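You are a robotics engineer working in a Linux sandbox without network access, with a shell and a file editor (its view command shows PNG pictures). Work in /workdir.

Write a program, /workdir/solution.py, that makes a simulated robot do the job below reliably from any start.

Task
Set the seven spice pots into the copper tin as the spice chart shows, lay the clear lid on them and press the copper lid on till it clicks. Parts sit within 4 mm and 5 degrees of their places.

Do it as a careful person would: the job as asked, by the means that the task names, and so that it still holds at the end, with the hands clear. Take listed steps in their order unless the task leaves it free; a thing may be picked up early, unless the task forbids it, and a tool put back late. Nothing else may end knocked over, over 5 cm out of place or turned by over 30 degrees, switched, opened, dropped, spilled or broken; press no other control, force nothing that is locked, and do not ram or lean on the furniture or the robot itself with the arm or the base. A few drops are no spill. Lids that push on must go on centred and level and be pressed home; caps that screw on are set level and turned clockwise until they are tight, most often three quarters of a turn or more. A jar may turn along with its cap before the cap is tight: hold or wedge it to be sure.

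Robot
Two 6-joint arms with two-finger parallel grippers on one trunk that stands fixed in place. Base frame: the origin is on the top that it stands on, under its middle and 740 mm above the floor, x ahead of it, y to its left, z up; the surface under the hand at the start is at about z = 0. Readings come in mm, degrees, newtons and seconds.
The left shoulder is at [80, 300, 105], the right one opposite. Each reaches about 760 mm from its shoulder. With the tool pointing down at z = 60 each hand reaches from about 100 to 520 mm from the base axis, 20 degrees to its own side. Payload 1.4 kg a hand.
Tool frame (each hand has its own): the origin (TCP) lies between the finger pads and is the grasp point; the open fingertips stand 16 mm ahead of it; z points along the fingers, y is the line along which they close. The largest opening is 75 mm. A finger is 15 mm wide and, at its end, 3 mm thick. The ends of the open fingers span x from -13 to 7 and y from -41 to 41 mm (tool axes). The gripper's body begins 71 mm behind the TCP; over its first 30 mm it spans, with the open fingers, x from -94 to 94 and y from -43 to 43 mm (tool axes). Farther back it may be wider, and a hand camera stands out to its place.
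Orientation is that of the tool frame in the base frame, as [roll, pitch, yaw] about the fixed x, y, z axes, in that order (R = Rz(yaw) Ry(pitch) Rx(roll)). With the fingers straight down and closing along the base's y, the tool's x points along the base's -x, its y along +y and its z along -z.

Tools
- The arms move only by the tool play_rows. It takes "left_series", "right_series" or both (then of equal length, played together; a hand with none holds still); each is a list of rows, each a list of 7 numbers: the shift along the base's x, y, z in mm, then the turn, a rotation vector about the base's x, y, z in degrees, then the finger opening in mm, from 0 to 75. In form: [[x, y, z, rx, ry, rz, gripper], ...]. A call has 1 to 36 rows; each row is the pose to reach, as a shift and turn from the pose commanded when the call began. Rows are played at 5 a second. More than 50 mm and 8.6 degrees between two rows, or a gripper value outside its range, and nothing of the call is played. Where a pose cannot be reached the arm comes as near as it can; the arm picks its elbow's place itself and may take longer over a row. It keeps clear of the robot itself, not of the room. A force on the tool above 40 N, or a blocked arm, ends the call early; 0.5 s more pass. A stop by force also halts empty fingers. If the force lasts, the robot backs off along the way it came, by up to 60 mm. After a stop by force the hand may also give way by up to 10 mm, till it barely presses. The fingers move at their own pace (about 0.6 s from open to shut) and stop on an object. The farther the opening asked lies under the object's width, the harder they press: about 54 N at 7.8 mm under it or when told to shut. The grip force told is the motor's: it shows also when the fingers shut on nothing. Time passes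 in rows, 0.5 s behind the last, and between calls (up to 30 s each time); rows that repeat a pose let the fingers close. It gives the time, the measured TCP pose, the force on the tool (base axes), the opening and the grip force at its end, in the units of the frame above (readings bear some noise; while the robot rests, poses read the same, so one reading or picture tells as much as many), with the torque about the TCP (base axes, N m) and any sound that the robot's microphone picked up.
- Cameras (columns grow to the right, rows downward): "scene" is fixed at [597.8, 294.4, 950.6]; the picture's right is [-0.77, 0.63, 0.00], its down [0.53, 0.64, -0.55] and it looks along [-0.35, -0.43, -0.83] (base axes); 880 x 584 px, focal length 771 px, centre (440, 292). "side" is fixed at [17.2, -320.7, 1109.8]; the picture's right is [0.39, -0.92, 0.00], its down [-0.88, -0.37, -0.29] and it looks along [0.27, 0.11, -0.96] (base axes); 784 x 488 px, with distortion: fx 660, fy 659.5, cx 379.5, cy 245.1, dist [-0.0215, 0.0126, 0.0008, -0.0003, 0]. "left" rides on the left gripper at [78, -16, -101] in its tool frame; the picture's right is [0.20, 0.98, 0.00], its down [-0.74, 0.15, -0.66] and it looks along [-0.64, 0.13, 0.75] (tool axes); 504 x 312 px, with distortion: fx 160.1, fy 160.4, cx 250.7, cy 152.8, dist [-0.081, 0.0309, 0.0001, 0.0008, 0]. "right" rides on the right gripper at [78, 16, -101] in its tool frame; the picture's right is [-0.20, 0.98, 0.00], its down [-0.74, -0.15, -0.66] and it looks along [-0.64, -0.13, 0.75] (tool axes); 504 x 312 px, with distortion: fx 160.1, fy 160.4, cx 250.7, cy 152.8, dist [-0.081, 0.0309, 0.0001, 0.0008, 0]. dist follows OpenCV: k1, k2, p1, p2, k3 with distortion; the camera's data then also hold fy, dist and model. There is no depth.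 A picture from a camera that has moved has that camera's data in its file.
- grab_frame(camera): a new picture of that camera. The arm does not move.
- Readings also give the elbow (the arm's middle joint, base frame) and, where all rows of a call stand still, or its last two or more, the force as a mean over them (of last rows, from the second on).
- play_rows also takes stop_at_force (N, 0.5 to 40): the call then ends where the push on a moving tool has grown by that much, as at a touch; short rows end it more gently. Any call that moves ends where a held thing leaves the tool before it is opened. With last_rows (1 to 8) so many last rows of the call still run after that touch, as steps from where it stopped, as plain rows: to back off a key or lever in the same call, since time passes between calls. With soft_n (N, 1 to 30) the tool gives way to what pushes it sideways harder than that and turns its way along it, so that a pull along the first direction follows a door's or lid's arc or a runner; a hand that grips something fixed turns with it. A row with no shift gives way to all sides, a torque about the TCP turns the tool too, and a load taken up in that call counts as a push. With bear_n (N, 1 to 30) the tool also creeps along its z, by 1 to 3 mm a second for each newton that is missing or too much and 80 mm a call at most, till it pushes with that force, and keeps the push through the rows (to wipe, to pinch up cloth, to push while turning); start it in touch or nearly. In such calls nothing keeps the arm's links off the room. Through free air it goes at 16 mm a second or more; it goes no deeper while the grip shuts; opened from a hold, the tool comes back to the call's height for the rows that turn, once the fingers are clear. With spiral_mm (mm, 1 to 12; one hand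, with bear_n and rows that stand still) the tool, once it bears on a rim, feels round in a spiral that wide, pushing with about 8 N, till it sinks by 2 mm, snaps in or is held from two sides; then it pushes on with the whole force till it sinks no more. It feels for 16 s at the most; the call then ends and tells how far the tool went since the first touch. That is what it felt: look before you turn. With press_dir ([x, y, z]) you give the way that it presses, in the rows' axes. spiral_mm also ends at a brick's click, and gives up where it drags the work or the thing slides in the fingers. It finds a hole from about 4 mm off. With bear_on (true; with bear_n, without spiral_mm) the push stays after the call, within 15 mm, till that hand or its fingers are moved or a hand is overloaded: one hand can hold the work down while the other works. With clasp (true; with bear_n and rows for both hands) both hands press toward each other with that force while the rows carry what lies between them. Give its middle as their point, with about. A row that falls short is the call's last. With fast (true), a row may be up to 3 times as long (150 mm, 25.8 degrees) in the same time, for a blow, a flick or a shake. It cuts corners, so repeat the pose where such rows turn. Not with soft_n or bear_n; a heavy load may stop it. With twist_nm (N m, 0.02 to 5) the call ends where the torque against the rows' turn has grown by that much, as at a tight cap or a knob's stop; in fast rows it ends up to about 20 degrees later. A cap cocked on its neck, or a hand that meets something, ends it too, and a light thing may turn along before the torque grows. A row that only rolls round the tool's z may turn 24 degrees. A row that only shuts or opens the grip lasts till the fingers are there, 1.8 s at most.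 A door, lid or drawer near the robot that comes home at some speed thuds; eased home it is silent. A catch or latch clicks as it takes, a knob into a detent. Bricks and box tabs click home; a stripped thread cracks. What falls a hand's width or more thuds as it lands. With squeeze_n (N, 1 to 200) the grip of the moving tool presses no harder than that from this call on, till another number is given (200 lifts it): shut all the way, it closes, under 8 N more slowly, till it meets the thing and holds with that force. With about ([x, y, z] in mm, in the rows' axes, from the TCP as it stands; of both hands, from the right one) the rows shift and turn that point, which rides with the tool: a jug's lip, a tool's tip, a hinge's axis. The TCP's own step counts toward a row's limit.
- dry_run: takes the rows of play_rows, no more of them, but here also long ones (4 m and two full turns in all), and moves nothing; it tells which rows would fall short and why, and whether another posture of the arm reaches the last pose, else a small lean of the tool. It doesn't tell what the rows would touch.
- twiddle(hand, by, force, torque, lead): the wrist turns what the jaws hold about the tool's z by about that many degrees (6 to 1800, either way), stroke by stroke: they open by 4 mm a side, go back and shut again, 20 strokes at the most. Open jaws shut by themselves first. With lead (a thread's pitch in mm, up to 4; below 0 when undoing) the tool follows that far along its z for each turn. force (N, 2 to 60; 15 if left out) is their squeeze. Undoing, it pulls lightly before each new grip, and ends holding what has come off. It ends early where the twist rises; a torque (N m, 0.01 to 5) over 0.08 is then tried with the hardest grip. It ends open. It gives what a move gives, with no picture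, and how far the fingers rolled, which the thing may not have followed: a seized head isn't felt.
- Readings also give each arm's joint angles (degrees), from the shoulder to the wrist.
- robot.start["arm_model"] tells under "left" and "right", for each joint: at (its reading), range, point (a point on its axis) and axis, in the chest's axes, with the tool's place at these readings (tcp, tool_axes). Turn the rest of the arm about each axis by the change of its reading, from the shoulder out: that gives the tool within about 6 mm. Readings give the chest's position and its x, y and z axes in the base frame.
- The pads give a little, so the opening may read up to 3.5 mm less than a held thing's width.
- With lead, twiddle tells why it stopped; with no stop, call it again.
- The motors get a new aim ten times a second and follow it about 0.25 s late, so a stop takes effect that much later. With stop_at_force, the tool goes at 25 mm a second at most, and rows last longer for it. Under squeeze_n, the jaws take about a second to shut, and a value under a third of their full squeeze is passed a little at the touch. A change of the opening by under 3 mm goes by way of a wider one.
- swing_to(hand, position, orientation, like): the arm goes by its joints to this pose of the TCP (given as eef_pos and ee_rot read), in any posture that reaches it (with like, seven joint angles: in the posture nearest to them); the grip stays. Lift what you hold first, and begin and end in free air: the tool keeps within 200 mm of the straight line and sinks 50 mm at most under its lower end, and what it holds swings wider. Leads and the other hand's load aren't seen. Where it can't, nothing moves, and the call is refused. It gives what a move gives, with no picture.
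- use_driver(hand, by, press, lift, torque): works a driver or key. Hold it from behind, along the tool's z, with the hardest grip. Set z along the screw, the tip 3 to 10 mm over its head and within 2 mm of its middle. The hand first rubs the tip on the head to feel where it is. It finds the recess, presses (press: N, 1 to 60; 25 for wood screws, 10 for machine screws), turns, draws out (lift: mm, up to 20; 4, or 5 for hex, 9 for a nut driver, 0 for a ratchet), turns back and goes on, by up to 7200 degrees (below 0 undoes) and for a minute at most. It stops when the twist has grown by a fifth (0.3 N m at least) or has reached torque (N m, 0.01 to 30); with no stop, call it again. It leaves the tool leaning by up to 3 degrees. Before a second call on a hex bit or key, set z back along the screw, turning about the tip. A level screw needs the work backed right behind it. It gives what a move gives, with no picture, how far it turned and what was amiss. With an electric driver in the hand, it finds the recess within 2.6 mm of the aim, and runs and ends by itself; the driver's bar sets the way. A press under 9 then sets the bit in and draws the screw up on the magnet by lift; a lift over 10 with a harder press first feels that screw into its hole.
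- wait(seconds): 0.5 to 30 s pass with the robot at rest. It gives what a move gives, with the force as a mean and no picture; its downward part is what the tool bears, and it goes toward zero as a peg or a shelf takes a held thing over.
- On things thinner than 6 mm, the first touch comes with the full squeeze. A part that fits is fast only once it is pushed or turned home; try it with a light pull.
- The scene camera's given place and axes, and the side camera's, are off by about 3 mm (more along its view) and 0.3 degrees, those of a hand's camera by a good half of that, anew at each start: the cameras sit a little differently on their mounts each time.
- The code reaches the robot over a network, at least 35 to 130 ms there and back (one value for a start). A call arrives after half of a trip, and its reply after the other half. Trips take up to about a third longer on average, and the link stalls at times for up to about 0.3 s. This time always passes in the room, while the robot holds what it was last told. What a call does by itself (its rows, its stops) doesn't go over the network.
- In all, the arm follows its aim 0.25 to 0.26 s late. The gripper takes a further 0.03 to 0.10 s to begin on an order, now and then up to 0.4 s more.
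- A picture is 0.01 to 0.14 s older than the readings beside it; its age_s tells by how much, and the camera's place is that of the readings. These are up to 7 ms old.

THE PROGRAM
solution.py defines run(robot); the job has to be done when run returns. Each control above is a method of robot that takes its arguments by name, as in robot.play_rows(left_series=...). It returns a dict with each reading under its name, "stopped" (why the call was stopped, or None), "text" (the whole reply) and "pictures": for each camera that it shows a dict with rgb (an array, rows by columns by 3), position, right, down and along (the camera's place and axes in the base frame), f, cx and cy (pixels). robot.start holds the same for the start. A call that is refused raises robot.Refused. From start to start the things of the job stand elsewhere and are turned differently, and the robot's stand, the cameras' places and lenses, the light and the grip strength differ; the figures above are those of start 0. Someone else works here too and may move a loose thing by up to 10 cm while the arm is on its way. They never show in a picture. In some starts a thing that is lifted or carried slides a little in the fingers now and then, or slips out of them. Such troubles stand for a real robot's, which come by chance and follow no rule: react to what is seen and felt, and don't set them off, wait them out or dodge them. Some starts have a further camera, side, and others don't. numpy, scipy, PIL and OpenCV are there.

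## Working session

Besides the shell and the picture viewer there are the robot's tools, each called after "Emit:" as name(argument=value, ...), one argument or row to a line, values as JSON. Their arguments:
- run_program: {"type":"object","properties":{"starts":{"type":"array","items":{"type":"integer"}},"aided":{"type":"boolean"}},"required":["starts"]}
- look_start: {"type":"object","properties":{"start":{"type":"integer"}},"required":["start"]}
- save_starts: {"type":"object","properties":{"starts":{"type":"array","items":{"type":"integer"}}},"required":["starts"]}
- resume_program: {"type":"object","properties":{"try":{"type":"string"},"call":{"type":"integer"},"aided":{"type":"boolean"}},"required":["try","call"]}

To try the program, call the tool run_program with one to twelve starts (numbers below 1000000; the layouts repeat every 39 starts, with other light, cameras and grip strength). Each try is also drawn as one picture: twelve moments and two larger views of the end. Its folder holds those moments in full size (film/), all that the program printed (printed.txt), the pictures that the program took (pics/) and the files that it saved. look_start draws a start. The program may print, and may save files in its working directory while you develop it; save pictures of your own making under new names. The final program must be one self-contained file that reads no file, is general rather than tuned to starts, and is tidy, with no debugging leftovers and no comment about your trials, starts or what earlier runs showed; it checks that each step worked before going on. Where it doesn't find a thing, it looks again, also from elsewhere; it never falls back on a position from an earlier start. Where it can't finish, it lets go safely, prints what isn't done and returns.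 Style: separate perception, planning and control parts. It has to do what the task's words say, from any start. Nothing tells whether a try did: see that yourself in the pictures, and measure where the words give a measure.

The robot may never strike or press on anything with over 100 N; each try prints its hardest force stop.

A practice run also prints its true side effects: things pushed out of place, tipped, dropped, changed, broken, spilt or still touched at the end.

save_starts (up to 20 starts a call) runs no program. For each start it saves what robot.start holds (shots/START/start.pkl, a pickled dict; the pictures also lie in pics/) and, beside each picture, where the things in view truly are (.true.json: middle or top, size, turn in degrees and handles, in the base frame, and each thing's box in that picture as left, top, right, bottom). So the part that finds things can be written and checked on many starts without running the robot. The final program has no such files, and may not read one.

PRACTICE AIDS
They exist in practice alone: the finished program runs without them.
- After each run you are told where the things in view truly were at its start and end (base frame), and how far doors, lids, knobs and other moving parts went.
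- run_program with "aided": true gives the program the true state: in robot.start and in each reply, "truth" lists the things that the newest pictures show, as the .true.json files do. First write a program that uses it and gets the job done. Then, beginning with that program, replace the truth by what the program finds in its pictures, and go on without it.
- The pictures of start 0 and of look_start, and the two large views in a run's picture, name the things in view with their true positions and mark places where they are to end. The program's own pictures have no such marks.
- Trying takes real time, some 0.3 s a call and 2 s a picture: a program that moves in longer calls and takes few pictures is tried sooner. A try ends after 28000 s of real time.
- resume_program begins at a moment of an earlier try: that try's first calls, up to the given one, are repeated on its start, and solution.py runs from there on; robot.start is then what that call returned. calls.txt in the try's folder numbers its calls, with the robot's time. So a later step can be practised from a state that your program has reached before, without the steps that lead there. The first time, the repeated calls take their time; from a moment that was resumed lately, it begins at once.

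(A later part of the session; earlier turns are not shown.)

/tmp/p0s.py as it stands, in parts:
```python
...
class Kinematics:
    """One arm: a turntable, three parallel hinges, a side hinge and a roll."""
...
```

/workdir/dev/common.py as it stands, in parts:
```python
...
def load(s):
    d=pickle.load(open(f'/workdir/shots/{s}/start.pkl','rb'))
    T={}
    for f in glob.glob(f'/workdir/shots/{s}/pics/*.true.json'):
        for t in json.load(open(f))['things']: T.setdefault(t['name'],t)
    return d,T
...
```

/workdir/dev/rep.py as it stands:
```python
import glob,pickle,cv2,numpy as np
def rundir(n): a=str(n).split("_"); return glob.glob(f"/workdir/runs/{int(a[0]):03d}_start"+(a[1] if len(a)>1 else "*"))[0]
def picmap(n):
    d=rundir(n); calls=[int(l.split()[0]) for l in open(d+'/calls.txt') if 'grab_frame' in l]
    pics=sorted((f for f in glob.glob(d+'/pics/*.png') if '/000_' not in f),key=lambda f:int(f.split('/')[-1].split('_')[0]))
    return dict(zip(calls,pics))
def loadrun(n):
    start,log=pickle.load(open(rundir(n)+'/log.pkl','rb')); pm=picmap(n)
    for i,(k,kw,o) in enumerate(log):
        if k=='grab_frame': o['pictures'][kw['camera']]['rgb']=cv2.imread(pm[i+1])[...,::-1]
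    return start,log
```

```bash
cd /workdir/dev; cat p1.py
```

```text
# ======================================================================================
# Perception: rims in one picture
# ======================================================================================


class View:
    """A picture with its lens. Points are given together with the camera's pose."""

    def __init__(self, picture):
        self.rgb = picture["rgb"].astype(np.float32)
        axes = np.stack([picture[key] for key in ("right", "down", "along")], 1)
        self.nominal = pose(picture["position"], Rotation.from_matrix(axes).as_matrix())
        self.focal = np.array([picture["f"], picture.get("fy", picture["f"])])
        self.centre = np.array([picture["cx"], picture["cy"]]) - 0.5
        self.distortion = picture.get("dist", np.zeros(5))
        self.free = np.zeros(self.rgb.shape[:2], np.float32)
        self.free[3:-3, 3:-3] = 1
        self.plain = {c: np.ascontiguousarray(self.rgb[..., c]) for c in (RED, BLUE)}
        self.smooth = {c: np.log(cv2.GaussianBlur(layer, (0, 0), 0.7) + 12)
                       for c, layer in self.plain.items()}

    def project(self, camera, points):
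        local = (points - camera[:3, 3]) @ camera[:3, :3]
        depth = np.maximum(local[..., 2], 0.35 * np.hypot(local[..., 0], local[..., 1]) + 1e-6)
        x, y = local[..., 0] / depth, local[..., 1] / depth
        k1, k2, p1, p2, k3 = self.distortion
        r2 = x * x + y * y
        gain = 1 + r2 * (k1 + r2 * (k2 + r2 * k3)) + 2 * (p1 * y + p2 * x)
        return np.stack([x * gain + p2 * r2, y * gain + p1 * r2], -1) * self.focal + self.centre

    def hide(self, camera, corners):
        """Mark what a convex body covers as unusable."""
        hull = cv2.convexHull(self.project(camera, corners).round().astype(np.int32))
        cv2.fillConvexPoly(self.free, hull, 0)
        cv2.polylines(self.free, [hull], True, 0, 7)

    @staticmethod
    def sample(image, pixels):
        grid = pixels.reshape(-1, pixels.shape[-2], 2).astype(np.float32)
        values = cv2.remap(image, grid, None, cv2.INTER_LINEAR, borderMode=cv2.BORDER_REPLICATE)
        return values.reshape(pixels.shape[:-1] + image.shape[2:])

    def shows(self, pixels):
        return self.sample(self.free, pixels) > 0.99

    def edge_offsets(self, channel, pixels, normals, kinds, reach, faint=False):
        """How far along each normal the contour lies (px), and whether it is there at all."""
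        step, border = 0.25, 12
        offsets = np.arange(-reach / step - border, reach / step + border + 1) * step
        profiles = self.sample(self.plain[channel],
                               pixels[:, None] + offsets[:, None] * normals[:, None])
        slope = ndimage.gaussian_filter1d(profiles, 3, axis=1, order=1) / step
        crest = -np.gradient(slope, step, axis=1)
        line = np.hypot(np.abs(crest) if faint else np.maximum(crest, 0), (0.6 if faint else 0.4) * slope)
        response = np.where(kinds[:, None] == RIDGE, line, -kinds[:, None] * slope)
        best = response[:, border:-border].argmax(1) + border
        before, peak, after = (response[np.arange(len(best)), best + k] for k in (-1, 0, 1))
        threshold = (0.7 if faint else 1.0) * (1.0 + 0.015 * profiles.mean(1))
        found = (peak > np.maximum(before, after)) & (peak > threshold)
        fraction = (after - before) / np.maximum(2 * (2 * peak - before - after), 1e-6)
        return offsets[best] + step * np.clip(fraction, -1, 1), found


def unobstructed(points, eye, blockers):
    """Which points can be seen from the eye past the given (shape, frame) parts."""
    clear = np.ones(len(points), bool)
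    margin = 2.5
    for shape, frame in blockers:
        inverse = np.linalg.inv(frame)
        local, origin = transform(inverse, points), transform(inverse, eye[None])
        slopes = (origin - local)[:, :2] / np.maximum((origin - local)[:, 2:], 1)
        radii = np.array([
            np.linalg.norm(local[:, :2] + slopes * np.maximum(level - local[:, 2:], 0), axis=1)
            for level in (0, -shape.height / 2, -shape.height)])
        blocked = (radii.min(0) < shape.radius + margin) & (
            (radii[0] > shape.hole - margin) | (radii.max(0) > shape.radius - margin))
        clear &= ~(blocked & (local[:, 2] < -4))
    return clear


def robust_step(jacobian, offsets, scale, prior_information, prior_offset):
    """Least squares that discounts outliers; gives the step and the samples' weights."""
    step = np.zeros(jacobian.shape[1])
    for _ in range(6):
        weights = 1 / (1 + ((offsets - jacobian @ step) / scale) ** 2)
        step = np.linalg.solve(jacobian.T @ (jacobian * weights[:, None]) + prior_information,
                               jacobian.T @ (weights * offsets) + prior_information @ prior_offset)
    return step, weights


@dataclass
class Sighting:
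    state: np.ndarray  # the best fit
    measured: np.ndarray  # what the picture alone says
    noise: np.ndarray  # covariance of that
    support: float  # share of the visible contour that was found
    visible: float  # share of the contour that is in view


class RimFinder:
    """Finds one part's rim in a view."""

    STEPS = np.diag([0.05, 0.05, 0.05, 1e-3, 1e-3])
    RIM_INFORMATION = 50.0  # of a whole rim, in 1/px^2: errors along a rim go together

    def __init__(self, view, camera, name, blockers=()):
        self.view, self.camera, self.name, self.blockers = view, camera, name, blockers
        self.shape, self.faint = SHAPES[name], name == PALE
        count = 48 if self.shape is POT_SHAPE else 120 // len(self.shape.contours)
        self.outward = np.tile(spokes(count), (len(self.shape.contours), 1))
        radii, depths, self.kinds = np.repeat(self.shape.contours, count, axis=0).T
        self.points = self.outward * radii[:, None] - np.outer(depths, [0, 0, 1])

    def pixels(self, states, points):
        return self.view.project(self.camera, transform(rim_frame(states), points))

    def outline(self, state):
        """The contour's pixels, their outward normals and which of them are in view."""
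        pixels, ahead, out = self.pixels(state, np.stack([
            self.points, self.points + 0.1 * np.cross([0, 0, 1], self.outward),
            self.points + 0.1 * self.outward]))
        normals = unit((ahead - pixels)[:, ::-1] * [1, -1] + 1e-12)
        normals *= np.sign(((out - pixels) * normals).sum(1))[:, None]
        clear = unobstructed(transform(rim_frame(state), self.points), self.camera[:3, 3],
                             self.blockers)
        return pixels, normals, self.view.shows(pixels) & clear

    def in_view(self, state):
        """Share of the rim that should show; none when seen at too flat an angle."""
        if unit(self.camera[:3, 3] - state[:3]) @ rim_frame(state)[:3, 2] < 0.36:
            return 0.0
        return self.outline(state)[2].mean()

    def pixel_size(self, state):
        return np.linalg.norm(self.camera[:3, 3] - state[:3]) / self.view.focal[0]

    def has_colour(self, state, tolerance=22.0, shaded=False):
        """Whether the colour tells this part from the others or, if shaded, at least fits it."""
        inner, outer, depth = self.shape.swatch
        patch = np.vstack([spokes(16) * r for r in np.linspace(inner, outer, 4)]) - [0, 0, depth]
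        pixels = self.pixels(state, patch)
        usable = self.view.shows(pixels) & unobstructed(
            transform(rim_frame(state), patch), self.camera[:3, 3], self.blockers)
        if usable.sum() < 6:
            return False
        red, green, blue = np.log(np.median(self.view.sample(self.view.rgb, pixels)[usable], 0) + 10)
        colour = np.array([red - green, green - blue, green])
        if shaded:
            mean, spread = COLOURS[self.name]
            return (((colour - mean) / spread * [0.8, 0.7, 0.4]) ** 2).sum() < tolerance
        misfit = {name: (((colour - mean) / spread) ** 2).sum()
                  for name, (mean, spread) in COLOURS.items() if SHAPES[name] is self.shape}
        return misfit[self.name] < tolerance and min(misfit, key=misfit.get) == self.name

    def candidates(self, height):
        """States at which the picture, laid flat at that height, shows a ring of this size."""
        cell = 1.5 if self.shape is POT_SHAPE else 2.5
        x, y = np.meshgrid(*(np.arange(low - 90, high + 90, cell) for low, high in WORK_AREA))
        pixels = self.view.project(self.camera, np.stack([x, y, np.full_like(x, height)], -1))
        along_y, along_x = np.gradient(self.view.sample(self.view.smooth[self.shape.channel], pixels))
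        gradient = (along_x + 1j * along_y) * self.view.shows(pixels)
        grain = gradient ** 2 / (np.abs(gradient) ** 2 + (0.02 * cell) ** 2)
        span = np.arange(-int(self.shape.radius / cell) - 3, int(self.shape.radius / cell) + 4)
        around = (span[None] + 1j * span[:, None]) * cell
        band = sum(np.exp(-0.5 * ((np.abs(around) - contour[0]) / cell) ** 2)
                   for contour in self.shape.contours)
        kernel = band / band.sum() * np.exp(2j * np.angle(around))
        score = sum(cv2.filter2D(part(grain).astype(np.float32), -1, part(kernel).astype(np.float32))
                    for part in (np.real, np.imag))
        (near, far), (right, left) = WORK_AREA
        peaks = ((score == ndimage.maximum_filter(score, 15)) & (score > 0.17)
                 & (x > near) & (x < far) & (y > right) & (y < left))
        order = np.argsort(-score[peaks])[:25]
        return [np.array([px, py, height, 0, 0]) for px, py in zip(x[peaks][order], y[peaks][order])]

    def fit(self, guess, covariance):
        """The rim near a guess, or None if it is not there."""
        state = self._search(guess, covariance)
        prior = np.linalg.inv(covariance)
        worth = self.RIM_INFORMATION * (0.12 if self.faint else 1.0) / len(self.points)
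        for reach in (3.0, 2.0, 1.5):
            pixels, normals, visible = self.outline(state)
            offsets, found = self.view.edge_offsets(self.shape.channel, pixels, normals,
                                                    self.kinds, reach, self.faint)
            found &= visible
            if found.sum() < 10:
                return None
            moves = self.pixels(state + self.STEPS, self.points) - pixels
            jacobian = ((moves * normals).sum(-1).T / np.diag(self.STEPS))[found]
            step, weights = robust_step(jacobian, offsets[found], 0.35 * reach,
                                        prior / worth, guess - state)
            residuals = offsets[found] - jacobian @ step
            state = state + step
        support = (np.abs(residuals) < 0.8).sum() / visible.sum()
        if support < 0.55:
            return None
        information = worth * jacobian.T @ (jacobian * weights[:, None])
        noise = np.linalg.inv(information + np.diag([1e-5, 1e-5, 1e-5, 0.1, 0.1]))
        measured = state + noise @ (worth * jacobian.T @ (weights * residuals))
        return Sighting(state, measured, noise, support, visible.mean())

    def _search(self, guess, covariance):
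        """Random search, narrowing round by round, for the state that shows the best rim."""
        rng = np.random.default_rng(0)
        root = np.linalg.cholesky(covariance)
        whiten = np.linalg.inv(root)
        some = slice(None, None, 2)
        points, kinds = self.points[some], self.kinds[some]
        image = self.view.smooth[self.shape.channel]
        spread = np.abs(self.pixels(guess + root.T, points) - self.pixels(guess, points))
        count = int(np.clip(80 * np.median(spread.max((0, 2))) ** 2, 200, 4000))
        leaders = guess[None]
        for width, gap in ((1.2, 4.0), (0.5, 3.0), (0.25, 2.5), (0.12, 2.0), (0.06, 2.0)):
            normals, visible = (a[some] for a in self.outline(leaders[0])[1:])
            states = leaders[rng.integers(len(leaders), size=count)]
            states = np.vstack([leaders, states + width * rng.normal(size=(count, 5)) @ root.T])
            pixels = self.pixels(states, points)
            inner, middle, outer = (self.view.sample(image, pixels + k * gap * normals)
                                    for k in (-1, 0, 1))
            ridge = (np.tanh((middle - inner) / 0.12) + np.tanh((middle - outer) / 0.12)) / 2
            if self.faint:
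                ridge = np.maximum(ridge, 0.4 * np.tanh(np.abs(inner - outer) / 0.2))
            response = np.where(kinds == RIDGE, ridge, np.tanh(kinds * (inner - outer) / 0.3))
            score = (response * visible * self.view.shows(pixels)).mean(1)
            score -= 0.006 * (((states - guess) @ whiten.T) ** 2).sum(1)
            leaders = states[np.argsort(-score)[:8]]
            count = max(150, count // 3)
        return leaders[0]


# ======================================================================================
# Perception: the estimate of the whole scene
# ======================================================================================


class Belief:
    """A Kalman filter over named blocks of numbers."""

    def __init__(self):
        self.mean, self.covariance, self.blocks = np.zeros(0), np.zeros((0, 0)), {}

    def __getitem__(self, key):
        return self.mean[self.blocks[key]].copy()

    def reset(self, key, mean, spread):
        if key not in self.blocks:
            self.blocks[key] = slice(len(self.mean), len(self.mean) + len(spread))
            self.mean = np.pad(self.mean, (0, len(spread)))
            self.covariance = np.pad(self.covariance, (0, len(spread)))
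        self.fade(key, 0.0, spread)
        self.mean[self.blocks[key]] = mean

    def loosen(self, key, spread):
        block = self.blocks[key]
        self.covariance[block, block] += np.diag(np.square(spread))

    def fade(self, key, kept, spread):
        """Let a block drift back toward zero with the given spread."""
        block = self.blocks[key]
        self.mean[block] *= kept
        self.covariance[block] *= kept
        self.covariance[:, block] *= kept
        self.loosen(key, np.sqrt(1 - kept ** 2) * np.asarray(spread))

    def select(self, key):
        """The matrix that picks a block out of the whole."""
        return np.eye(len(self.mean))[self.blocks[key]]

    def spread(self, jacobian):
        return jacobian @ self.covariance @ jacobian.T

    def surprise(self, jacobian, innovation, noise):
        return innovation @ np.linalg.solve(self.spread(jacobian) + noise, innovation)

    def update(self, jacobian, innovation, noise):
        cross = self.covariance @ jacobian.T
        gain = cross @ np.linalg.inv(jacobian @ cross + noise)
        self.mean += gain @ innovation
        self.covariance -= gain @ cross.T
        self.covariance = (self.covariance + self.covariance.T) / 2


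class Calibration:
    """Where the hands and cameras truly are, given the readings.

    An arm's error is made of its joints' zero offsets, their play, their sag under the hand's
    weight and the seat of its base. Each camera also sits a little off on its mount.
< truncated lines 288-312 >
...amera sits from the outline of the open fingers in its picture."""
        seat = self._seats[side] = np.linalg.inv(self.readings.hand(side)) @ view.nominal
        ends = FINGER_OUTLINE.copy()
        ends[..., 1] += np.sign(ends[..., 1]) * (self.readings.opening(side) - WIDE_OPEN) / 2
        edges = mirrored(side, np.linspace(ends[:, 0], ends[:, 1], 14, axis=1))
        points = edges.reshape(-1, 3)
        tangents = unit(np.gradient(view.project(seat, edges), axis=1)).reshape(-1, 2)
        normals = tangents[:, ::-1] * [-1, 1] * SIDES[side]
        prior, twist = np.diag(np.power(self.HAND_MOUNT, -2)), np.zeros(6)
        for reach in (7, 3, 2):
            camera = nudged(seat, twist)
            pixels = view.project(camera, points)
            offsets, found = view.edge_offsets(RED, pixels, normals, np.full(len(pixels), RISE), reach)
            moves = [view.project(nudged(camera, step), points) - pixels for step in np.eye(6) / 1e3]
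            jacobian = 1e3 * (moves * normals).sum(-1).T
            step, weights = robust_step(jacobian[found], offsets[found], 0.3 * reach, prior, -twist)
            twist += step
        if weights.sum() > 0.55 * len(points):
            self.belief.reset((side, "mount"), twist, self.SEEN_MOUNT)

    def _arm_error(self, side, angles):
        """Matrix from the belief to the twist by which the hand is off its reading."""
        tcp, axes, points = self.arms[side].forward(angles)
        joints = np.vstack([np.cross(axes, tcp - points).T, axes.T])
        weight_at = points[5] + 0.25 * axes[5] * ((tcp - points[5]) @ axes[5])
        torques = (axes * np.cross(weight_at - points, [0, 0, -1])).sum(1) / 300
        base = np.eye(6)
        base[:3, 3:] = -skew(tcp - points[0])
        effects = {"offsets": joints, "play": joints, "sag": joints * torques, "base": base}
        return sum(effect @ self.belief.select((side, key)) for key, effect in effects.items())

    def note_motion(self, side):
        """The play in the joints changes as the arm moves."""
        angles = self.readings.angles(side)
        travel = np.linalg.norm(angles - self._angles[side])
        self.belief.fade((side, "play"), 0.93 * np.exp(-travel / 0.6), self.PLAY)
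        self._angles[side] = angles

    def note_load_change(self, side):
        self.belief.loosen((side, "play"), 1.5 * self.PLAY)

    def hand(self, side):
        error = self._arm_error(side, self.readings.angles(side)) @ self.belief.mean
        return nudged(self.readings.hand(side), error)

    def joint_bias(self, side):
        return self.readings.angles(side) - self.arms[side].inverse(self.hand(side))[0]

    def reading_for(self, side, hand):
        """The pose that the arm reads when its hand truly has the given one."""
        reading = hand
        for _ in range(3):
            angles = self.arms[side].inverse(reading)[0]
            reading = nudged(hand, -self._arm_error(side, angles) @ self.belief.mean)
        return reading

    def camera_in_hand(self, side):
        """A hand camera's pose in the hand frame, and the matrix from the belief to its twist."""
        key = (side, "mount")
        return nudged(self._seats[side], self.belief[key]), self.belief.select(key)

    def camera(self, name, view):
        """A camera's pose in the base frame, and the matrix from the belief to its twist."""
        if name not in SIDES:
            return (nudged(view.nominal, self.belief[name, "mount"]),
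                    self.belief.select((name, "mount")))
        hand = self.hand(name)
        local, mount = self.camera_in_hand(name)
        lever = np.eye(6)
        lever[:3, 3:] = -skew(hand[:3, :3] @ local[:3, 3])
        arm = lever @ self._arm_error(name, self.readings.angles(name))
        return hand @ local, arm + np.kron(np.eye(2), hand[:3, :3]) @ mount


def apparent_motion(state, eye):
    """Matrix from a camera's twist to the change that this seems to make in a part's state."""
    axis = np.r_[state[3:], 1]
    result = np.zeros((5, 6))
    result[:3, :3] = -np.eye(3)
    result[:3, 3:] = skew(state[:3] - eye)
    result[3:, 3:] = np.c_[np.eye(2), -state[3:]] @ skew(axis)
    return result


class Scene:
    """The parts as last seen. A held part is kept in the frame of the hand that holds it."""

    CREEP = np.array([0.12, 0.12, 0.02, 2e-4, 2e-4])  # of a standing part between pictures
    SHOVE = np.array([3.0, 3.0, 0.5, 0.004, 0.004])  # of a standing part that was touched
    HELD_CREEP = np.array([0.15, 0.05, 0.15, 0.003, 0.001])
    SLIP = np.array([2.5, 0.5, 2.5, 0.08, 0.02])
    FLAT = np.array([0.3, 0.002, 0.002])  # height and slopes of a part that stands flat
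    VIEW_DOUBT = np.array([0, 0, 2.5, 0.02, 0.02])  # what a camera's own error adds to these
    SURPRISE = 24.0

    def __init__(self, robot, readings, arms):
        self.robot, self.readings = robot, readings
        self.fixed_cameras = [name for name in robot.start["pictures"] if name not in SIDES]
        self.belief = Belief()
        self.calibration = Calibration(self.belief, readings, arms, robot.start["pictures"])
        for name in SHAPES:
            self.belief.reset(name, 0, np.ones(5))
        self.known = set()
        self.confirmed = set()  # seen from near by
        self.covered = set()  # under a lid, and no longer looked for
        self.holder = {}
        self.last_seen = {}
        self._settled = set()
        self._misses = dict.fromkeys(SHAPES, 0)

    # ---- what is known

    def frame(self, name):
        frame = rim_frame(self.belief[name])
        return self.calibration.hand(self.holder[name]) @ frame if name in self.holder else frame

    def grip(self, name):
        """The pose of the hand in the frame of the part that it holds."""
        return np.linalg.inv(rim_frame(self.belief[name]))

    def missing(self):
        return [name for name in SHAPES if name not in self.known]

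    def parts(self, but=()):
        return [(SHAPES[name], self.frame(name)) for name in SHAPES
                if name in self.known and name not in but]

    def in_tin(self):
        """The parts that stand where the tin was last seen."""
        return [name for name in SHAPES if name in self.known and name not in (TIN, *self.holder)
                and level_gap(self.frame(name), self.frame(TIN)) < TIN_SHAPE.radius]

    # ---- what the robot does to it

    def forget(self, name):
        if name in self.known:
            self.last_seen[name] = self.frame(name)[:3, 3]
        for names in (self.known, self.confirmed, self._settled):
            names.discard(name)
        self.holder.pop(name, None)
        self._misses[name] = 0

    def attach(self, name, side):
        """The fingers have shut on a part, which centres it between them."""
        state = rim_state(np.linalg.inv(self.calibration.hand(side)) @ self.frame(name))
        self.belief.reset(name, state * [1, 0, 1, 1, 0], [0.8, 0.4, 0.8, 0.015, 0.01])
        self.holder[name] = side
        self._settled.discard(name)
        self.calibration.note_load_change(side)

    def detach(self, name):
        """The fingers have let go of a part, which settles level and may nudge its neighbours."""
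        frame = self.frame(name)
        for other in self.known - {name}:
            if level_gap(frame, self.frame(other)) < SHAPES[name].radius + SHAPES[other].radius + 10:
                self.belief.loosen(other, self.SHOVE / 3)
        self.belief.reset(name, rim_state(frame) * [1, 1, 1, 0, 0], [1.2, 1.2, 1.0, 0.015, 0.015])
        self.calibration.note_load_change(self.holder.pop(name))

    # ---- looking

    def look(self, camera):
        """Take a picture and learn from it. Gives the names of the parts seen."""
        return self.study(camera, self.robot.grab_frame(camera=camera)["pictures"][camera])

    def study(self, camera, picture):
        view = View(picture)
        if camera in SIDES:
            self.calibration.note_motion(camera)
            self._hide_gripper(camera, view)
        for name in self.known:
            self.belief.loosen(name, self.HELD_CREEP if name in self.holder else self.CREEP)
        held = [name for name, side in self.holder.items() if side == camera]
        largest_first = sorted(
            self.known - self.covered - set(self.holder), key=lambda name: np.linalg.norm(
                self.belief[name][:3] - view.nominal[:3, 3]) / SHAPES[name].radius)
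        seen = {name for name in held + largest_first if self._track(name, camera, view)}
        seen |= self._discover(camera, view)
        for name in CHART:
            if name in self.confirmed and name not in self._settled and name not in self.holder:
                self._settle(name)
        return seen

    def _hide_gripper(self, side, view):
        camera = self.calibration.camera_in_hand(side)[0]
        view.hide(camera, PALM)
        for sign in (1, -1):
            for heights in (FINGER_SECTIONS[:2, 0], FINGER_SECTIONS[1:, 0]):
                view.hide(camera, finger_points(self.readings.opening(side), heights, sign))

    def _finder(self, name, camera, view):
        """A finder for a part, and the matrix from the belief to the part's apparent state."""
        if name in self.holder:
            (frame, twist), blockers = self.calibration.camera_in_hand(camera), []
        else:
            (frame, twist), blockers = self.calibration.camera(camera, view), self.parts(but=[name])
        jacobian = self.belief.select(name) + apparent_motion(self.belief[name], frame[:3, 3]) @ twist
        return RimFinder(view, frame, name, blockers), jacobian

    def _track(self, name, camera, view):
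        """Look for a part where it should be. One that is twice not there counts as lost."""
        finder, jacobian = self._finder(name, camera, view)
        guess = self.belief[name]
        in_view = finder.in_view(guess)
        tin_in_doubt = TIN not in self.known or self._misses[TIN]
        if in_view < 0.35 or (tin_in_doubt and name in self.in_tin()):
            return False
        near = camera in SIDES and finder.pixel_size(guess) < 2.0
        jump = self.SLIP if name in self.holder else self.SHOVE
        sighting = finder.fit(guess, self.belief.spread(jacobian) + np.diag(jump ** 2))
        familiar = name in self.confirmed
        if not sighting or not (name in self.holder or finder.has_colour(sighting.state, shaded=familiar)):
            faint = name in CHART and name in self.in_tin() and finder.has_colour(guess, shaded=True)
            if near and in_view > 0.55 and name not in self.holder and not faint:
                self._misses[name] += 1
                if self._misses[name] >= 2 or name not in self.confirmed:
                    self.forget(name)
            return False
        innovation = sighting.measured - guess
        if self.belief.surprise(jacobian, innovation, sighting.noise) > self.SURPRISE:
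            if sighting.support < 0.7 or sighting.visible < 0.5:
                return False
            self.belief.loosen(name, 2 * jump)
        self.belief.update(jacobian, innovation, sighting.noise)
        self._misses[name] = 0
        if near and sighting.visible > 0.55:
            self.confirmed.add(name)
        return True

    def _discover(self, camera, view):
        """Search the whole view for the parts whose place is not known."""
        found, candidates = set(), {}
        for name in self.missing():
            shape = SHAPES[name]
            finder = self._finder(name, camera, view)[0]
            if shape not in candidates:
                candidates[shape] = finder.candidates(shape.height + BOARD_TOP - 3 * (name in CHART))
            rings = [ring for ring in candidates[shape] if finder.pixel_size(ring) < 2.6
                     and finder.has_colour(ring, 40.0) and finder.in_view(ring) > 0.6]
            best, best_support = None, 0.62 if finder.faint else 0.75
            for ring in rings[:3]:
                for rank, (guess, spread) in enumerate(self._stances(name, ring, finder.camera)):
                    sighting = finder.fit(guess, np.diag(spread ** 2 + self.VIEW_DOUBT ** 2))
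                    if (sighting and sighting.support - 0.15 * rank > best_support
                            and sighting.visible > 0.6 and finder.has_colour(sighting.state)):
                        best, best_support = (sighting, guess, spread), sighting.support - 0.15 * rank
            if best:
                self._admit(name, camera, view, *best)
                found.add(name)
        return found

    def _stances(self, name, ring, camera):
        """How a part seen as this ring may stand, as (state, spread), the likeliest way first."""

        def at_height(height):
            eye = camera[:3, 3]
            return np.r_[eye + (ring[:3] - eye) * (height - eye[2]) / (ring[2] - eye[2]), 0, 0]

        askew = (ring, np.array([5, 5, 6, 0.2, 0.12]))
        surfaces = self._surfaces(name, ring)
        if len(surfaces) > 1:
            return [askew]
        return [(at_height(surfaces[0] + SHAPES[name].height), np.r_[4, 4, self.FLAT]), askew]

    def _surfaces(self, name, state):
        """Heights of what a part at this spot may stand on."""
        if name not in CHART:
            return [BOARD_TOP]
        if TIN in self.known and level_gap(rim_frame(state), self.frame(TIN)) < TIN_SHAPE.radius:
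            return [BOARD_TOP + TIN_FLOOR]
        near, far = BOARD_EDGE_BAND
        return [0.0] * int(state[0] < far) + [BOARD_TOP] * int(state[0] > near)

    def _admit(self, name, camera, view, sighting, stance, spread):
        """Take a newly found part into the belief. What stood in the tin has moved with it."""
        contents, before = self.in_tin() if name == TIN else [], self.belief[name]
        self.belief.reset(name, np.r_[sighting.state[:2], stance[2:]], np.r_[50, 50, spread[2:]])
        self.belief.update(self._finder(name, camera, view)[1],
                           sighting.measured - self.belief[name], sighting.noise)
        for other in contents:
            shifted = self.belief[other] + (self.belief[name] - before) * [1, 1, 0, 0, 0]
            self.belief.reset(other, shifted, 1.5 * self.SHOVE)
        self.known.add(name)

    def _settle(self, name):
        """A pot that looks about level, at about the height of a surface, stands flat on it."""
        standing = self.belief.select(name)[2:]
        if tilt_degrees(self.frame(name)) > 7 or self.belief.spread(standing)[0, 0] > 2.2 ** 2:
            return
        for surface in self._surfaces(name, self.belief[name]):
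            innovation = [surface + POT_SHAPE.height, 0, 0] - self.belief[name][2:]
            if abs(innovation[0]) < 4:
                if self.belief.surprise(standing, innovation, np.diag(self.FLAT ** 2)) > 9:
                    self.belief.loosen(name, [2, 2, 3, 0.1, 0.1])
                self.belief.update(standing, innovation, np.diag(self.FLAT ** 2))
                self._settled.add(name)
```

```bash
cd /workdir/dev; cat tail.py; cat t3.py; cat ev.py; cat t7.py; for f in /tmp/r_*.txt; do echo $f; grep -h "stand rest" $f | awk '{print $5,$6,$7,$8,$9,$10,$11,$12,$13,$14}' | tr '\n' ';'; echo; done
```

```text
# ---------------- DEV ONLY
import pickle as _pk, time as _tm, traceback as _tb
np.set_printoptions(precision=1,suppress=True,linewidth=220)
_TN={TIN:'copper spice tin',CLEAR_LID:'clear inner lid',COPPER_LID:'copper window lid',**{n:n+' pot' for n in CHART}}
_F=None
def _log(*a): print(*a,file=_F,flush=True)
class _Rec:
    def __init__(s,r): s.r=r; s.start=r.start; s.Refused=r.Refused; s.log=[]; s.truth={}
    def __getattr__(s,k):
        def f(**kw):
            o=getattr(s.r,k)(**kw); s.log.append((k,kw,o))
            s.truth.update({t['name']:t for t in o.get('truth',[])})
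            if k=='play_rows':
                h='left' if 'left_series' in kw else 'right'; r=kw[h+'_series']
                ex=[l.split(';')[0][:110] for l in o['text'].split('\n') if not l.startswith(('left_','right_','chest','clock','stops so')) and 'allow a turn' not in l]
                _log(f'  {len(s.log)} t{o["clock"]} {h[0]} n{len(r)}',np.array(r[-1]),*[f'{a[:4]}{b}' for a,b in kw.items() if 'series' not in a and a!='press_dir'],o[h+'_eef_pos'],'F',o[h+'_ft_force'],'w',o[h+'_gripper_width'],ex or '')
            if k=='dry_run' and 'short' in o['text']: _log('DRY',len(s.log),o['text'][:150])
            return o
        return f
def _wrap(cls,n,fn):
    o=getattr(cls,n); setattr(cls,n,lambda s,*a,**k:fn(o,s,*a,**k))
def _study(o,s,cam,p):
    k0=set(s.known); r=o(s,cam,p); x=''
    for n in s.holder: x+=f' held {s.belief[n]*[1,1,1,57,57]} off {s.frame(n)[:3,3]-place_of(n,s.frame(TIN))[:3,3]} tilt {tilt_degrees(s.frame(n)):.1f}'
    T=s.robot.truth
    for n in s.holder:
        if _TN[n] in T and _TN[TIN] in T:
            f=s.frame(n); sh=SHAPES[n]; c=f[:3,3]+f[:3,2]*(sh.knob-sh.height)/2-s.frame(TIN)[:3,3]+[0,0,23]
            x+=f' ERR {c-(np.array(T[_TN[n]]["centre"])-T[_TN[TIN]]["centre"])} ttilt {T[_TN[n]]["tilt"]}'
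    _log(f'  {len(s.robot.log)} look {cam}',','.join(sorted(n[:3] for n in r)),*([f'LOST {k0-s.known}'] if k0-s.known else []),*[f'NEW {n} {s.belief[n]*[1,1,1,57,57]}' for n in s.known-k0],x); return r
def _plan(o,s,n,t):
    p=o(s,n,t)
    if p is None: _log('PLAN none',n); return p
    g=s.scene.frame(n)@p.grasp
    _log('PLAN',n,s.scene.belief[n]*[1,1,1,57,57],p.side,f'cost {p.cost:.1f} lean {np.degrees(np.arcsin(p.grasp[2,0])):.0f} open {p.opening:.0f} q',np.degrees(s.arms[p.side].inverse(g)[0]).round(),'' if p.stopover is None else f'via {p.stopover[:3,3]}'); return p
def _offs(s): return ' '.join(f'{n[:3]}{s.frame(n)[:3,3]-place_of(n,s.frame(TIN))[:3,3]}' for n in s.in_tin())
def _letgo(o,j,n,*a,**k):
    r=o(j,n,*a,**k); _log('LETGO',n,_offs(j.scene),'tin',j.scene.belief[TIN][:3]); return r
def _init(o,j,r):
    o(j,r); global _J; _J=j
_wrap(Scene,'study',_study);_wrap(Planner,'plan',_plan);_wrap(Job,'let_go',_letgo);_wrap(Job,'__init__',_init)
_sb=Setback.__init__
Setback.__init__=lambda s,*a:(_log('SETBACK',*a),_sb(s,*a))[1]
_run=run
def run(robot):
    global _F
    _arm_watchdog(_LIMIT); _F=open('log.txt','w'); r=_Rec(robot); t=_tm.time()
    try: _run(r)
    except BaseException: print(_tb.format_exc()[-400:])
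    _sg.alarm(0)
    _log('END',_offs(_J.scene))
    _log('mount',*[_J.scene.belief[s,'mount'][:3] for s in SIDES])
    print(f'real {_tm.time()-t:.0f} cpu {_tm.process_time():.0f}')
    if type(robot).__name__!='Replay':
        for k,kw,o in r.log:
            for p in o.get('pictures',{}).values(): p['rgb']=None
        _pk.dump((dict(robot.start),r.log),open('log.pkl','wb'))
from t1 import *
exec(open('p2.py').read())
def truth_scene(s):
    d,T=load(s); sc,rd=mk(d)
    for n in SHAPES:
        t=T[TN[n]]; sh=SHAPES[n]; a=np.radians(t['tilt']); ax=np.array([-np.sin(a),0,np.cos(a)])
        sc.belief.reset(n,np.r_[t['centre']-ax*(sh.knob-sh.height)/2,ax[:2]/ax[2]],np.ones(5)); sc.known.add(n)
    return sc,Planner(sc,sc.calibration.arms)
if __name__=='__main__':
  for s in range(int(sys.argv[1]),39,2):
    sc,pl=truth_scene(s); o=f'{s}:'; t=time.time()
    for n in [*CHART,CLEAR_LID,COPPER_LID]:
        tg=place_of(n,sc.frame(TIN))
        for k in range(3):
            p=pl.plan(n,tg)
            if p is None: o+=f' {n[:3]} NONE'; break
            o+=f' {n[:3]} {p.side[0]}{np.degrees(np.arcsin(p.grasp[2,0])):.0f}/{p.cost:.1f}'
            if p.stopover is None: break
            o+='>>'; sc.belief.reset(n,rim_state(p.stopover),np.ones(5))
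        sc.belief.reset(n,rim_state(tg),np.ones(5))
    print(o,round(time.time()-t))
# summary of a batch from logs
import sys,glob,re,pickle,numpy as np
np.set_printoptions(precision=1,suppress=True,linewidth=200)
B={'salt':None,'fennel':-90,'chilli':-30,'turmeric':30,'cumin':90,'dry mango':150,'mustard':-150}
for d in sorted(glob.glob(f'/workdir/runs/{int(sys.argv[1]):03d}_*')):
    try: start,log=pickle.load(open(d+'/log.pkl','rb'))
    except Exception: print(d,'no log'); continue
    T={}
    for k,kw,o in log: T.update({t['name']:t for t in o.get('truth',[])})
    o=d.split('_')[-1]
    if T:
        c=np.array(T['copper spice tin']['centre'])
        e=[np.linalg.norm(T[n+' pot']['centre'][:2]-c[:2]-(0 if b is None else 58.2*np.array([np.cos(np.radians(b)),np.sin(np.radians(b))]))) for n,b in B.items()]
        o+=f' err {np.array(e)}'
    print(o); last=''
    for l in open(d+'/log.txt'):
        m=re.match(r'  (\d+) ',l)
        if m: last=m[1]
        if l.startswith(('SETB','DRY','PLAN none')) or 'via' in l: print('   ',last,l.strip()[:130])
        elif 'LOST' in l: print('   ',last,re.search(r'LOST \{.*?\}',l)[0])
        elif l.rstrip().endswith(("']",'"]')) and 'stop8' not in l and 'held thing' not in l: print('   ',last,l[l.index(' F '):].strip()[:150])
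import re,collections,glob,pickle,sys
from s import *
from rep import rundir
np.set_printoptions(precision=1,suppress=True,linewidth=200)
D=pickle.load(open(rundir(13)+'/dry.pkl','rb'))+sum((pickle.load(open(f,'rb')) for f in glob.glob('/workdir/runs/024*/dry.pkl')),[])
d,_=pickle.load(open(rundir(13)+'/log.pkl','rb')); K={s:Kinematics(d,s) for s in SIDES}
H=[];Y=[];E=[];B=[];SS=[]
for side,path,rep,*_ in D:
    t=rep['text']; bad=set(); m=re.search(r'short: row ([\d, ]+) \(row \d+: ([^;]*)',t); n=len(path)
    if t.startswith('REF'): continue
    if m: bad=set(map(int,m[1].split(',')))
    q,room,el=K[side].inverse(path)
    for i in range(7,n):
        good=i+1 not in bad
        if room[i]<1: continue
        if (good and (n==13 or (n-1-i)%3==0 or i+2 in bad)) or (not good and (i not in bad or (i+2<=n and i+2 not in bad and 0) or (i==n-1 and 'no clear' in t))):
            H.append(path[i]);Y.append(good);E.append(el[i]);B.append(K[side].base);SS.append(-SIDES[side])
H,Y,E,B,SS=map(np.array,(H,Y,E,B,SS)); near=np.linalg.norm(H[:,:2,3]-B,axis=1)<175
H,Y,E,B,SS=[a[near] for a in (H,Y,E,B,SS)]; print(len(Y),Y.mean())
def report(g,tag): print(tag,'ok gap pct',np.percentile(g[Y],[0,1,5,20]),'bad',np.percentile(g[~Y],[80,95,99,100]),'err',((g>0)!=Y).mean())
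az=np.arctan2(*(H[:,:2,3]+(H[:,:3,:3]@K['left']._wrist)[:,:2]-B).T[::-1]); U=np.c_[np.cos(az),np.sin(az),0*az][:,None]; V=np.cross([0,0,1],U)
b=np.c_[B,np.zeros(len(B))][:,None]
P=transform(H,HAND_BALLS[:,:3]); report((np.minimum(distance_to_capsule(P,b,b+[0,0,91],62),distance_to_capsule(P,b+[0,0,100],E[:,None],41))-HAND_BALLS[:,3]).min(1),'old')
x0=np.array([6,49,60,27, 60,36,57,38, -2,38,-1,16, -93,0,121,18, -85,50,121,16, -85,-50,121,16,  49,95,36,13,87,10.])
N=24; MIR=int(sys.argv[1])
HM=H.copy()
if MIR: HM[:,:3,1]*=SS[:,None]
def gap(x,det=0):
    S=x[:N].reshape(-1,4); S=np.vstack([S,S[:3]*[1,-1,1,1]]); P=transform(HM,S[:,:3]); p=x[N:]
    G=np.array([distance_to_capsule(P,b+U*p[5],b+U*p[5]+[0,0,p[1]],p[0]),distance_to_capsule(P,b+[0,0,p[4]]+U*p[3],E[:,None],p[2])])-S[:,3]
    if det: return G
    return G.min((0,2))
from scipy.optimize import minimize
f=lambda x: (np.log1p(np.logaddexp(0,-np.where(Y,1,-1)*gap(x)/2))).mean()+4e-6*((x-x0)**2).sum()
r=minimize(f,x0,method='L-BFGS-B',options=dict(eps=.05,maxiter=60)); print(r.fun,r.x[:N].reshape(-1,4).round().tolist(),r.x[N:].round()); g=gap(r.x); report(g,'new')
G=gap(r.x,1); print(collections.Counter(divmod(int(i),9) for i in G.transpose(1,0,2).reshape(len(Y),-1).argmin(1)[~Y]))
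q=np.array([K['right' if s>0 else 'left'].inverse(h)[0] for h,s in zip(H,SS)])
for i in np.argsort(-np.where(Y,-g,g))[:5]: print(Y[i],round(g[i]),np.degrees(q[i]).round(),round(np.linalg.norm(H[i,:2,3]-B[i])),round(H[i,2,3]),SS[i])
/tmp/r_26.95_90.0.txt
[1.2 0.4 0.2] max [4. 0.8 0.4] mz -0.3 [];[0.9 0.4 0.1] max [2.9 1.1 0.6] mz -0.4 ['-sal@42',;[0.8 0.5 0.1] max [1.4 0.9 0.2] mz -0.5 [];[0.7 0.5 0.2] max [2.4 1. 0.6] mz -0.5 ['-dry@661'];
/tmp/r_26.9_89.7.txt
[1.2 0.5 0.1] max [3.8 0.9 0.4] mz -0.4 ['-sal@30'];[0.8 0.5 0.1] max [2.8 1.2 0.5] mz -0.4 ['-sal@42',;[0.7 0.6 0.1] max [1.3 1. 0.2] mz -0.5 [];[0.7 0.6 0.2] max [2.3 3.9 2.1] mz -0.6 ['-dry@661'];
/tmp/r_26.9_90.3.txt
[1.4 0.2 0.2] max [4.4 0.8 0.5] mz 0.1 [];[1.2 0.3 0.2] max [3.1 0.8 0.6] mz -0.1 ['-sal@42',;[1. 0.3 0.1] max [1.7 0.7 0.2] mz -0.2 [];[0.9 0.3 0.3] max [2.6 3.3 2.2] mz -0.1 ['-dry@661'];
/tmp/r_27.1_89.7.txt
[1.2 0.9 0.1] max [3.4 1.5 0.4] mz -0.8 [];[0.8 0.9 0.1] max [2.5 1.7 0.5] mz -0.9 ['-sal@42'];[0.7 1. 0. ] max [1.7 1.4 0.1] mz -1.0;[0.9 1.1 0.2] max [2.1 1.6 0.4] mz -1.1 ['-dry@661'];
/tmp/r_27.1_90.2.txt
[1.3 0.5 0.1] max [3.9 1. 0.4] mz -0.5 [];[0.9 0.6 0.1] max [2.8 1.3 0.5] mz -0.6 ['-sal@42'];[0.7 0.7 0. ] max [1.6 1.1 0.1] mz -0.7;[0.8 0.8 0.2] max [2.4 1.2 0.5] mz -0.7 ['-dry@661'];
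/tmp/r_27.1_90.6.txt
[1.4 0.3 0.2] max [4.3 0.7 0.5] mz -0.2 ['-sal@20'];[1.1 0.4 0.1] max [3. 1. 0.6] mz -0.3 ['-sal@42',;[0.9 0.5 0.1] max [1.8 0.9 0.1] mz -0.5 [];[0.9 0.5 0.2] max [2.6 1. 0.6] mz -0.4 ['-dry@661'];
```

```bash
cd /workdir/dev; cat t1.py | head -40; cat ed.py; diff p2.py bak14/p2.py && diff p4.py bak14/p4.py && echo same; sed -n 286,314p p1.py; OMP_NUM_THREADS=1 python3 -c "
from t1 import *
d,T=load(0); k=Kinematics(d,'right'); print(k._shoulder,k._links,k.base,k._wrist,np.degrees(k.limits))"
```

```text
import sys,time,types
from common import load,pickle,json
exec(open('p0.py').read()+open('p1.py').read())
np.set_printoptions(precision=1,suppress=True,linewidth=200)
TN={TIN:'copper spice tin',CLEAR_LID:'clear inner lid',COPPER_LID:'copper window lid',**{n:n+' pot' for n in CHART}}
def err(sc,n,t):
    f=sc.frame(n); s=SHAPES[n]; c=f[:3,3]+f[:3,2]*(s.knob-s.height)/2
    return np.r_[c-t['centre'],tilt_degrees(f)-t['tilt']]
def mk(d):
    rd=Readings(d); return Scene(types.SimpleNamespace(start=d),rd,{s:Kinematics(d,s) for s in SIDES}),rd
if __name__=='__main__':
  if sys.argv[1]=='fixed':
    for s in range(int(sys.argv[2]),39,2):
        d,T=load(s); o=f'{s}'
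        for cam in('scene','side'):
            sc,rd=mk(d); t=time.time(); seen=sc.study(cam,d['pictures'][cam])
            box={t['name'] for t in json.load(open(f'/workdir/shots/{s}/pics/000_{cam}.true.json'))['things'] if 'box' in t}
            o+=f' | {len(seen)} miss {[n[:4] for n in SHAPES if n not in seen and TN[n] in box]} '+' '.join(f'BAD {n} {err(sc,n,T[TN[n]])}' for n in seen if np.abs(err(sc,n,T[TN[n]])[:2]).max()>30)
        print(o.replace("'",''),round(time.time()-t,1))
  else:
    for run in sys.argv[1:]:
        d,log=pickle.load(open(f'../runs/{run}/log.pkl','rb')); sc,rd=mk(d)
        k=sc.calibration.arms['left']; print(np.degrees(k.inverse(rd.hand('left'))[0]-rd.angles('left')))
        for i,l in enumerate(log):
            rd.reply=l['last']; t=time.time(); T={t['name']:t for t in l['out']['truth']}
            if TIN in sc.known and TN[TIN] in T and np.abs(err(sc,TIN,T[TN[TIN]])).max()>25: sc.forget(TIN)
            seen=sc.study(l['cam'],l['out']['pictures'][l['cam']])
            if i<5 or i%6==2: print(i,l['cam'],len(seen),len(sc.known),round(time.time()-t,2),np.abs([err(sc,n,T[TN[n]]) for n in sc.known if TN[n] in T]).max(0))
        print(np.degrees(k.inverse(rd.hand('left'))[0]-rd.angles('left')))
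        for s in SIDES: print(sc.belief[s,'mount'][:3],np.sqrt(np.diag(sc.belief.spread(sc.belief.select((s,'mount')))))[:3])
def sub(f,a,b):
    s=open(f).read(); assert s.count(a)==1,(f,s.count(a),a); open(f,'w').write(s.replace(a,b))
same
    An arm's error is made of its joints' zero offsets, their play, their sag under the hand's
    weight and the seat of its base. Each camera also sits a little off on its mount.
    """

    OFFSETS = (0.015, 0.015, 0.02, 0.04, 0.03, 0.045)
    PLAY = np.array([0.0012, 0.0012, 0.0018, 0.0035, 0.0045, 0.004])
    SAG = (0.0, 0.005, 0.0, 0.02, 0.035, 0.0)
    BASE = (5.0, 5.0, 4.0, 0.012, 0.015, 0.01)
    HAND_MOUNT = (2.0, 2.0, 2.0, 0.004, 0.004, 0.004)
    SEEN_MOUNT = (0.4, 0.3, 0.4, 0.002, 0.002, 0.002)
    FIXED_MOUNT = (4.0, 4.0, 4.0, 0.006, 0.006, 0.006)

    def __init__(self, belief, readings, arms, pictures):
        self.belief, self.readings, self.arms = belief, readings, arms
        self._angles = {side: readings.angles(side) for side in SIDES}
        self._seats = {}
        for name in pictures:
            belief.reset((name, "mount"), 0, self.HAND_MOUNT if name in SIDES else self.FIXED_MOUNT)
        for side in SIDES:
            belief.reset((side, "offsets"), 0, self.OFFSETS)
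            belief.reset((side, "play"), 0, self.PLAY)
            belief.reset((side, "sag"), self.SAG, np.full(6, 0.012))
            belief.reset((side, "base"), 0, self.BASE)
            self._seat_camera(side, View(pictures[side]))

    def _seat_camera(self, side, view):
        """Learn how a hand's camera sits from the outline of the open fingers in its picture."""
        seat = self._seats[side] = np.linalg.inv(self.readings.hand(side)) @ view.nominal
        ends = FINGER_OUTLINE.copy()
(20.000240282251163+105.1j) [ -0.1+264.j 245.1 +60.j  -0.  -74.j] [  59.9 -300. ] [ 44.   -0.  166.4] [[-148.  173.]
 [ -88.  118.]
 [   2.  175.]
 [ -88.   88.]
 [   2.  178.]
 [-118.  118.]]
```

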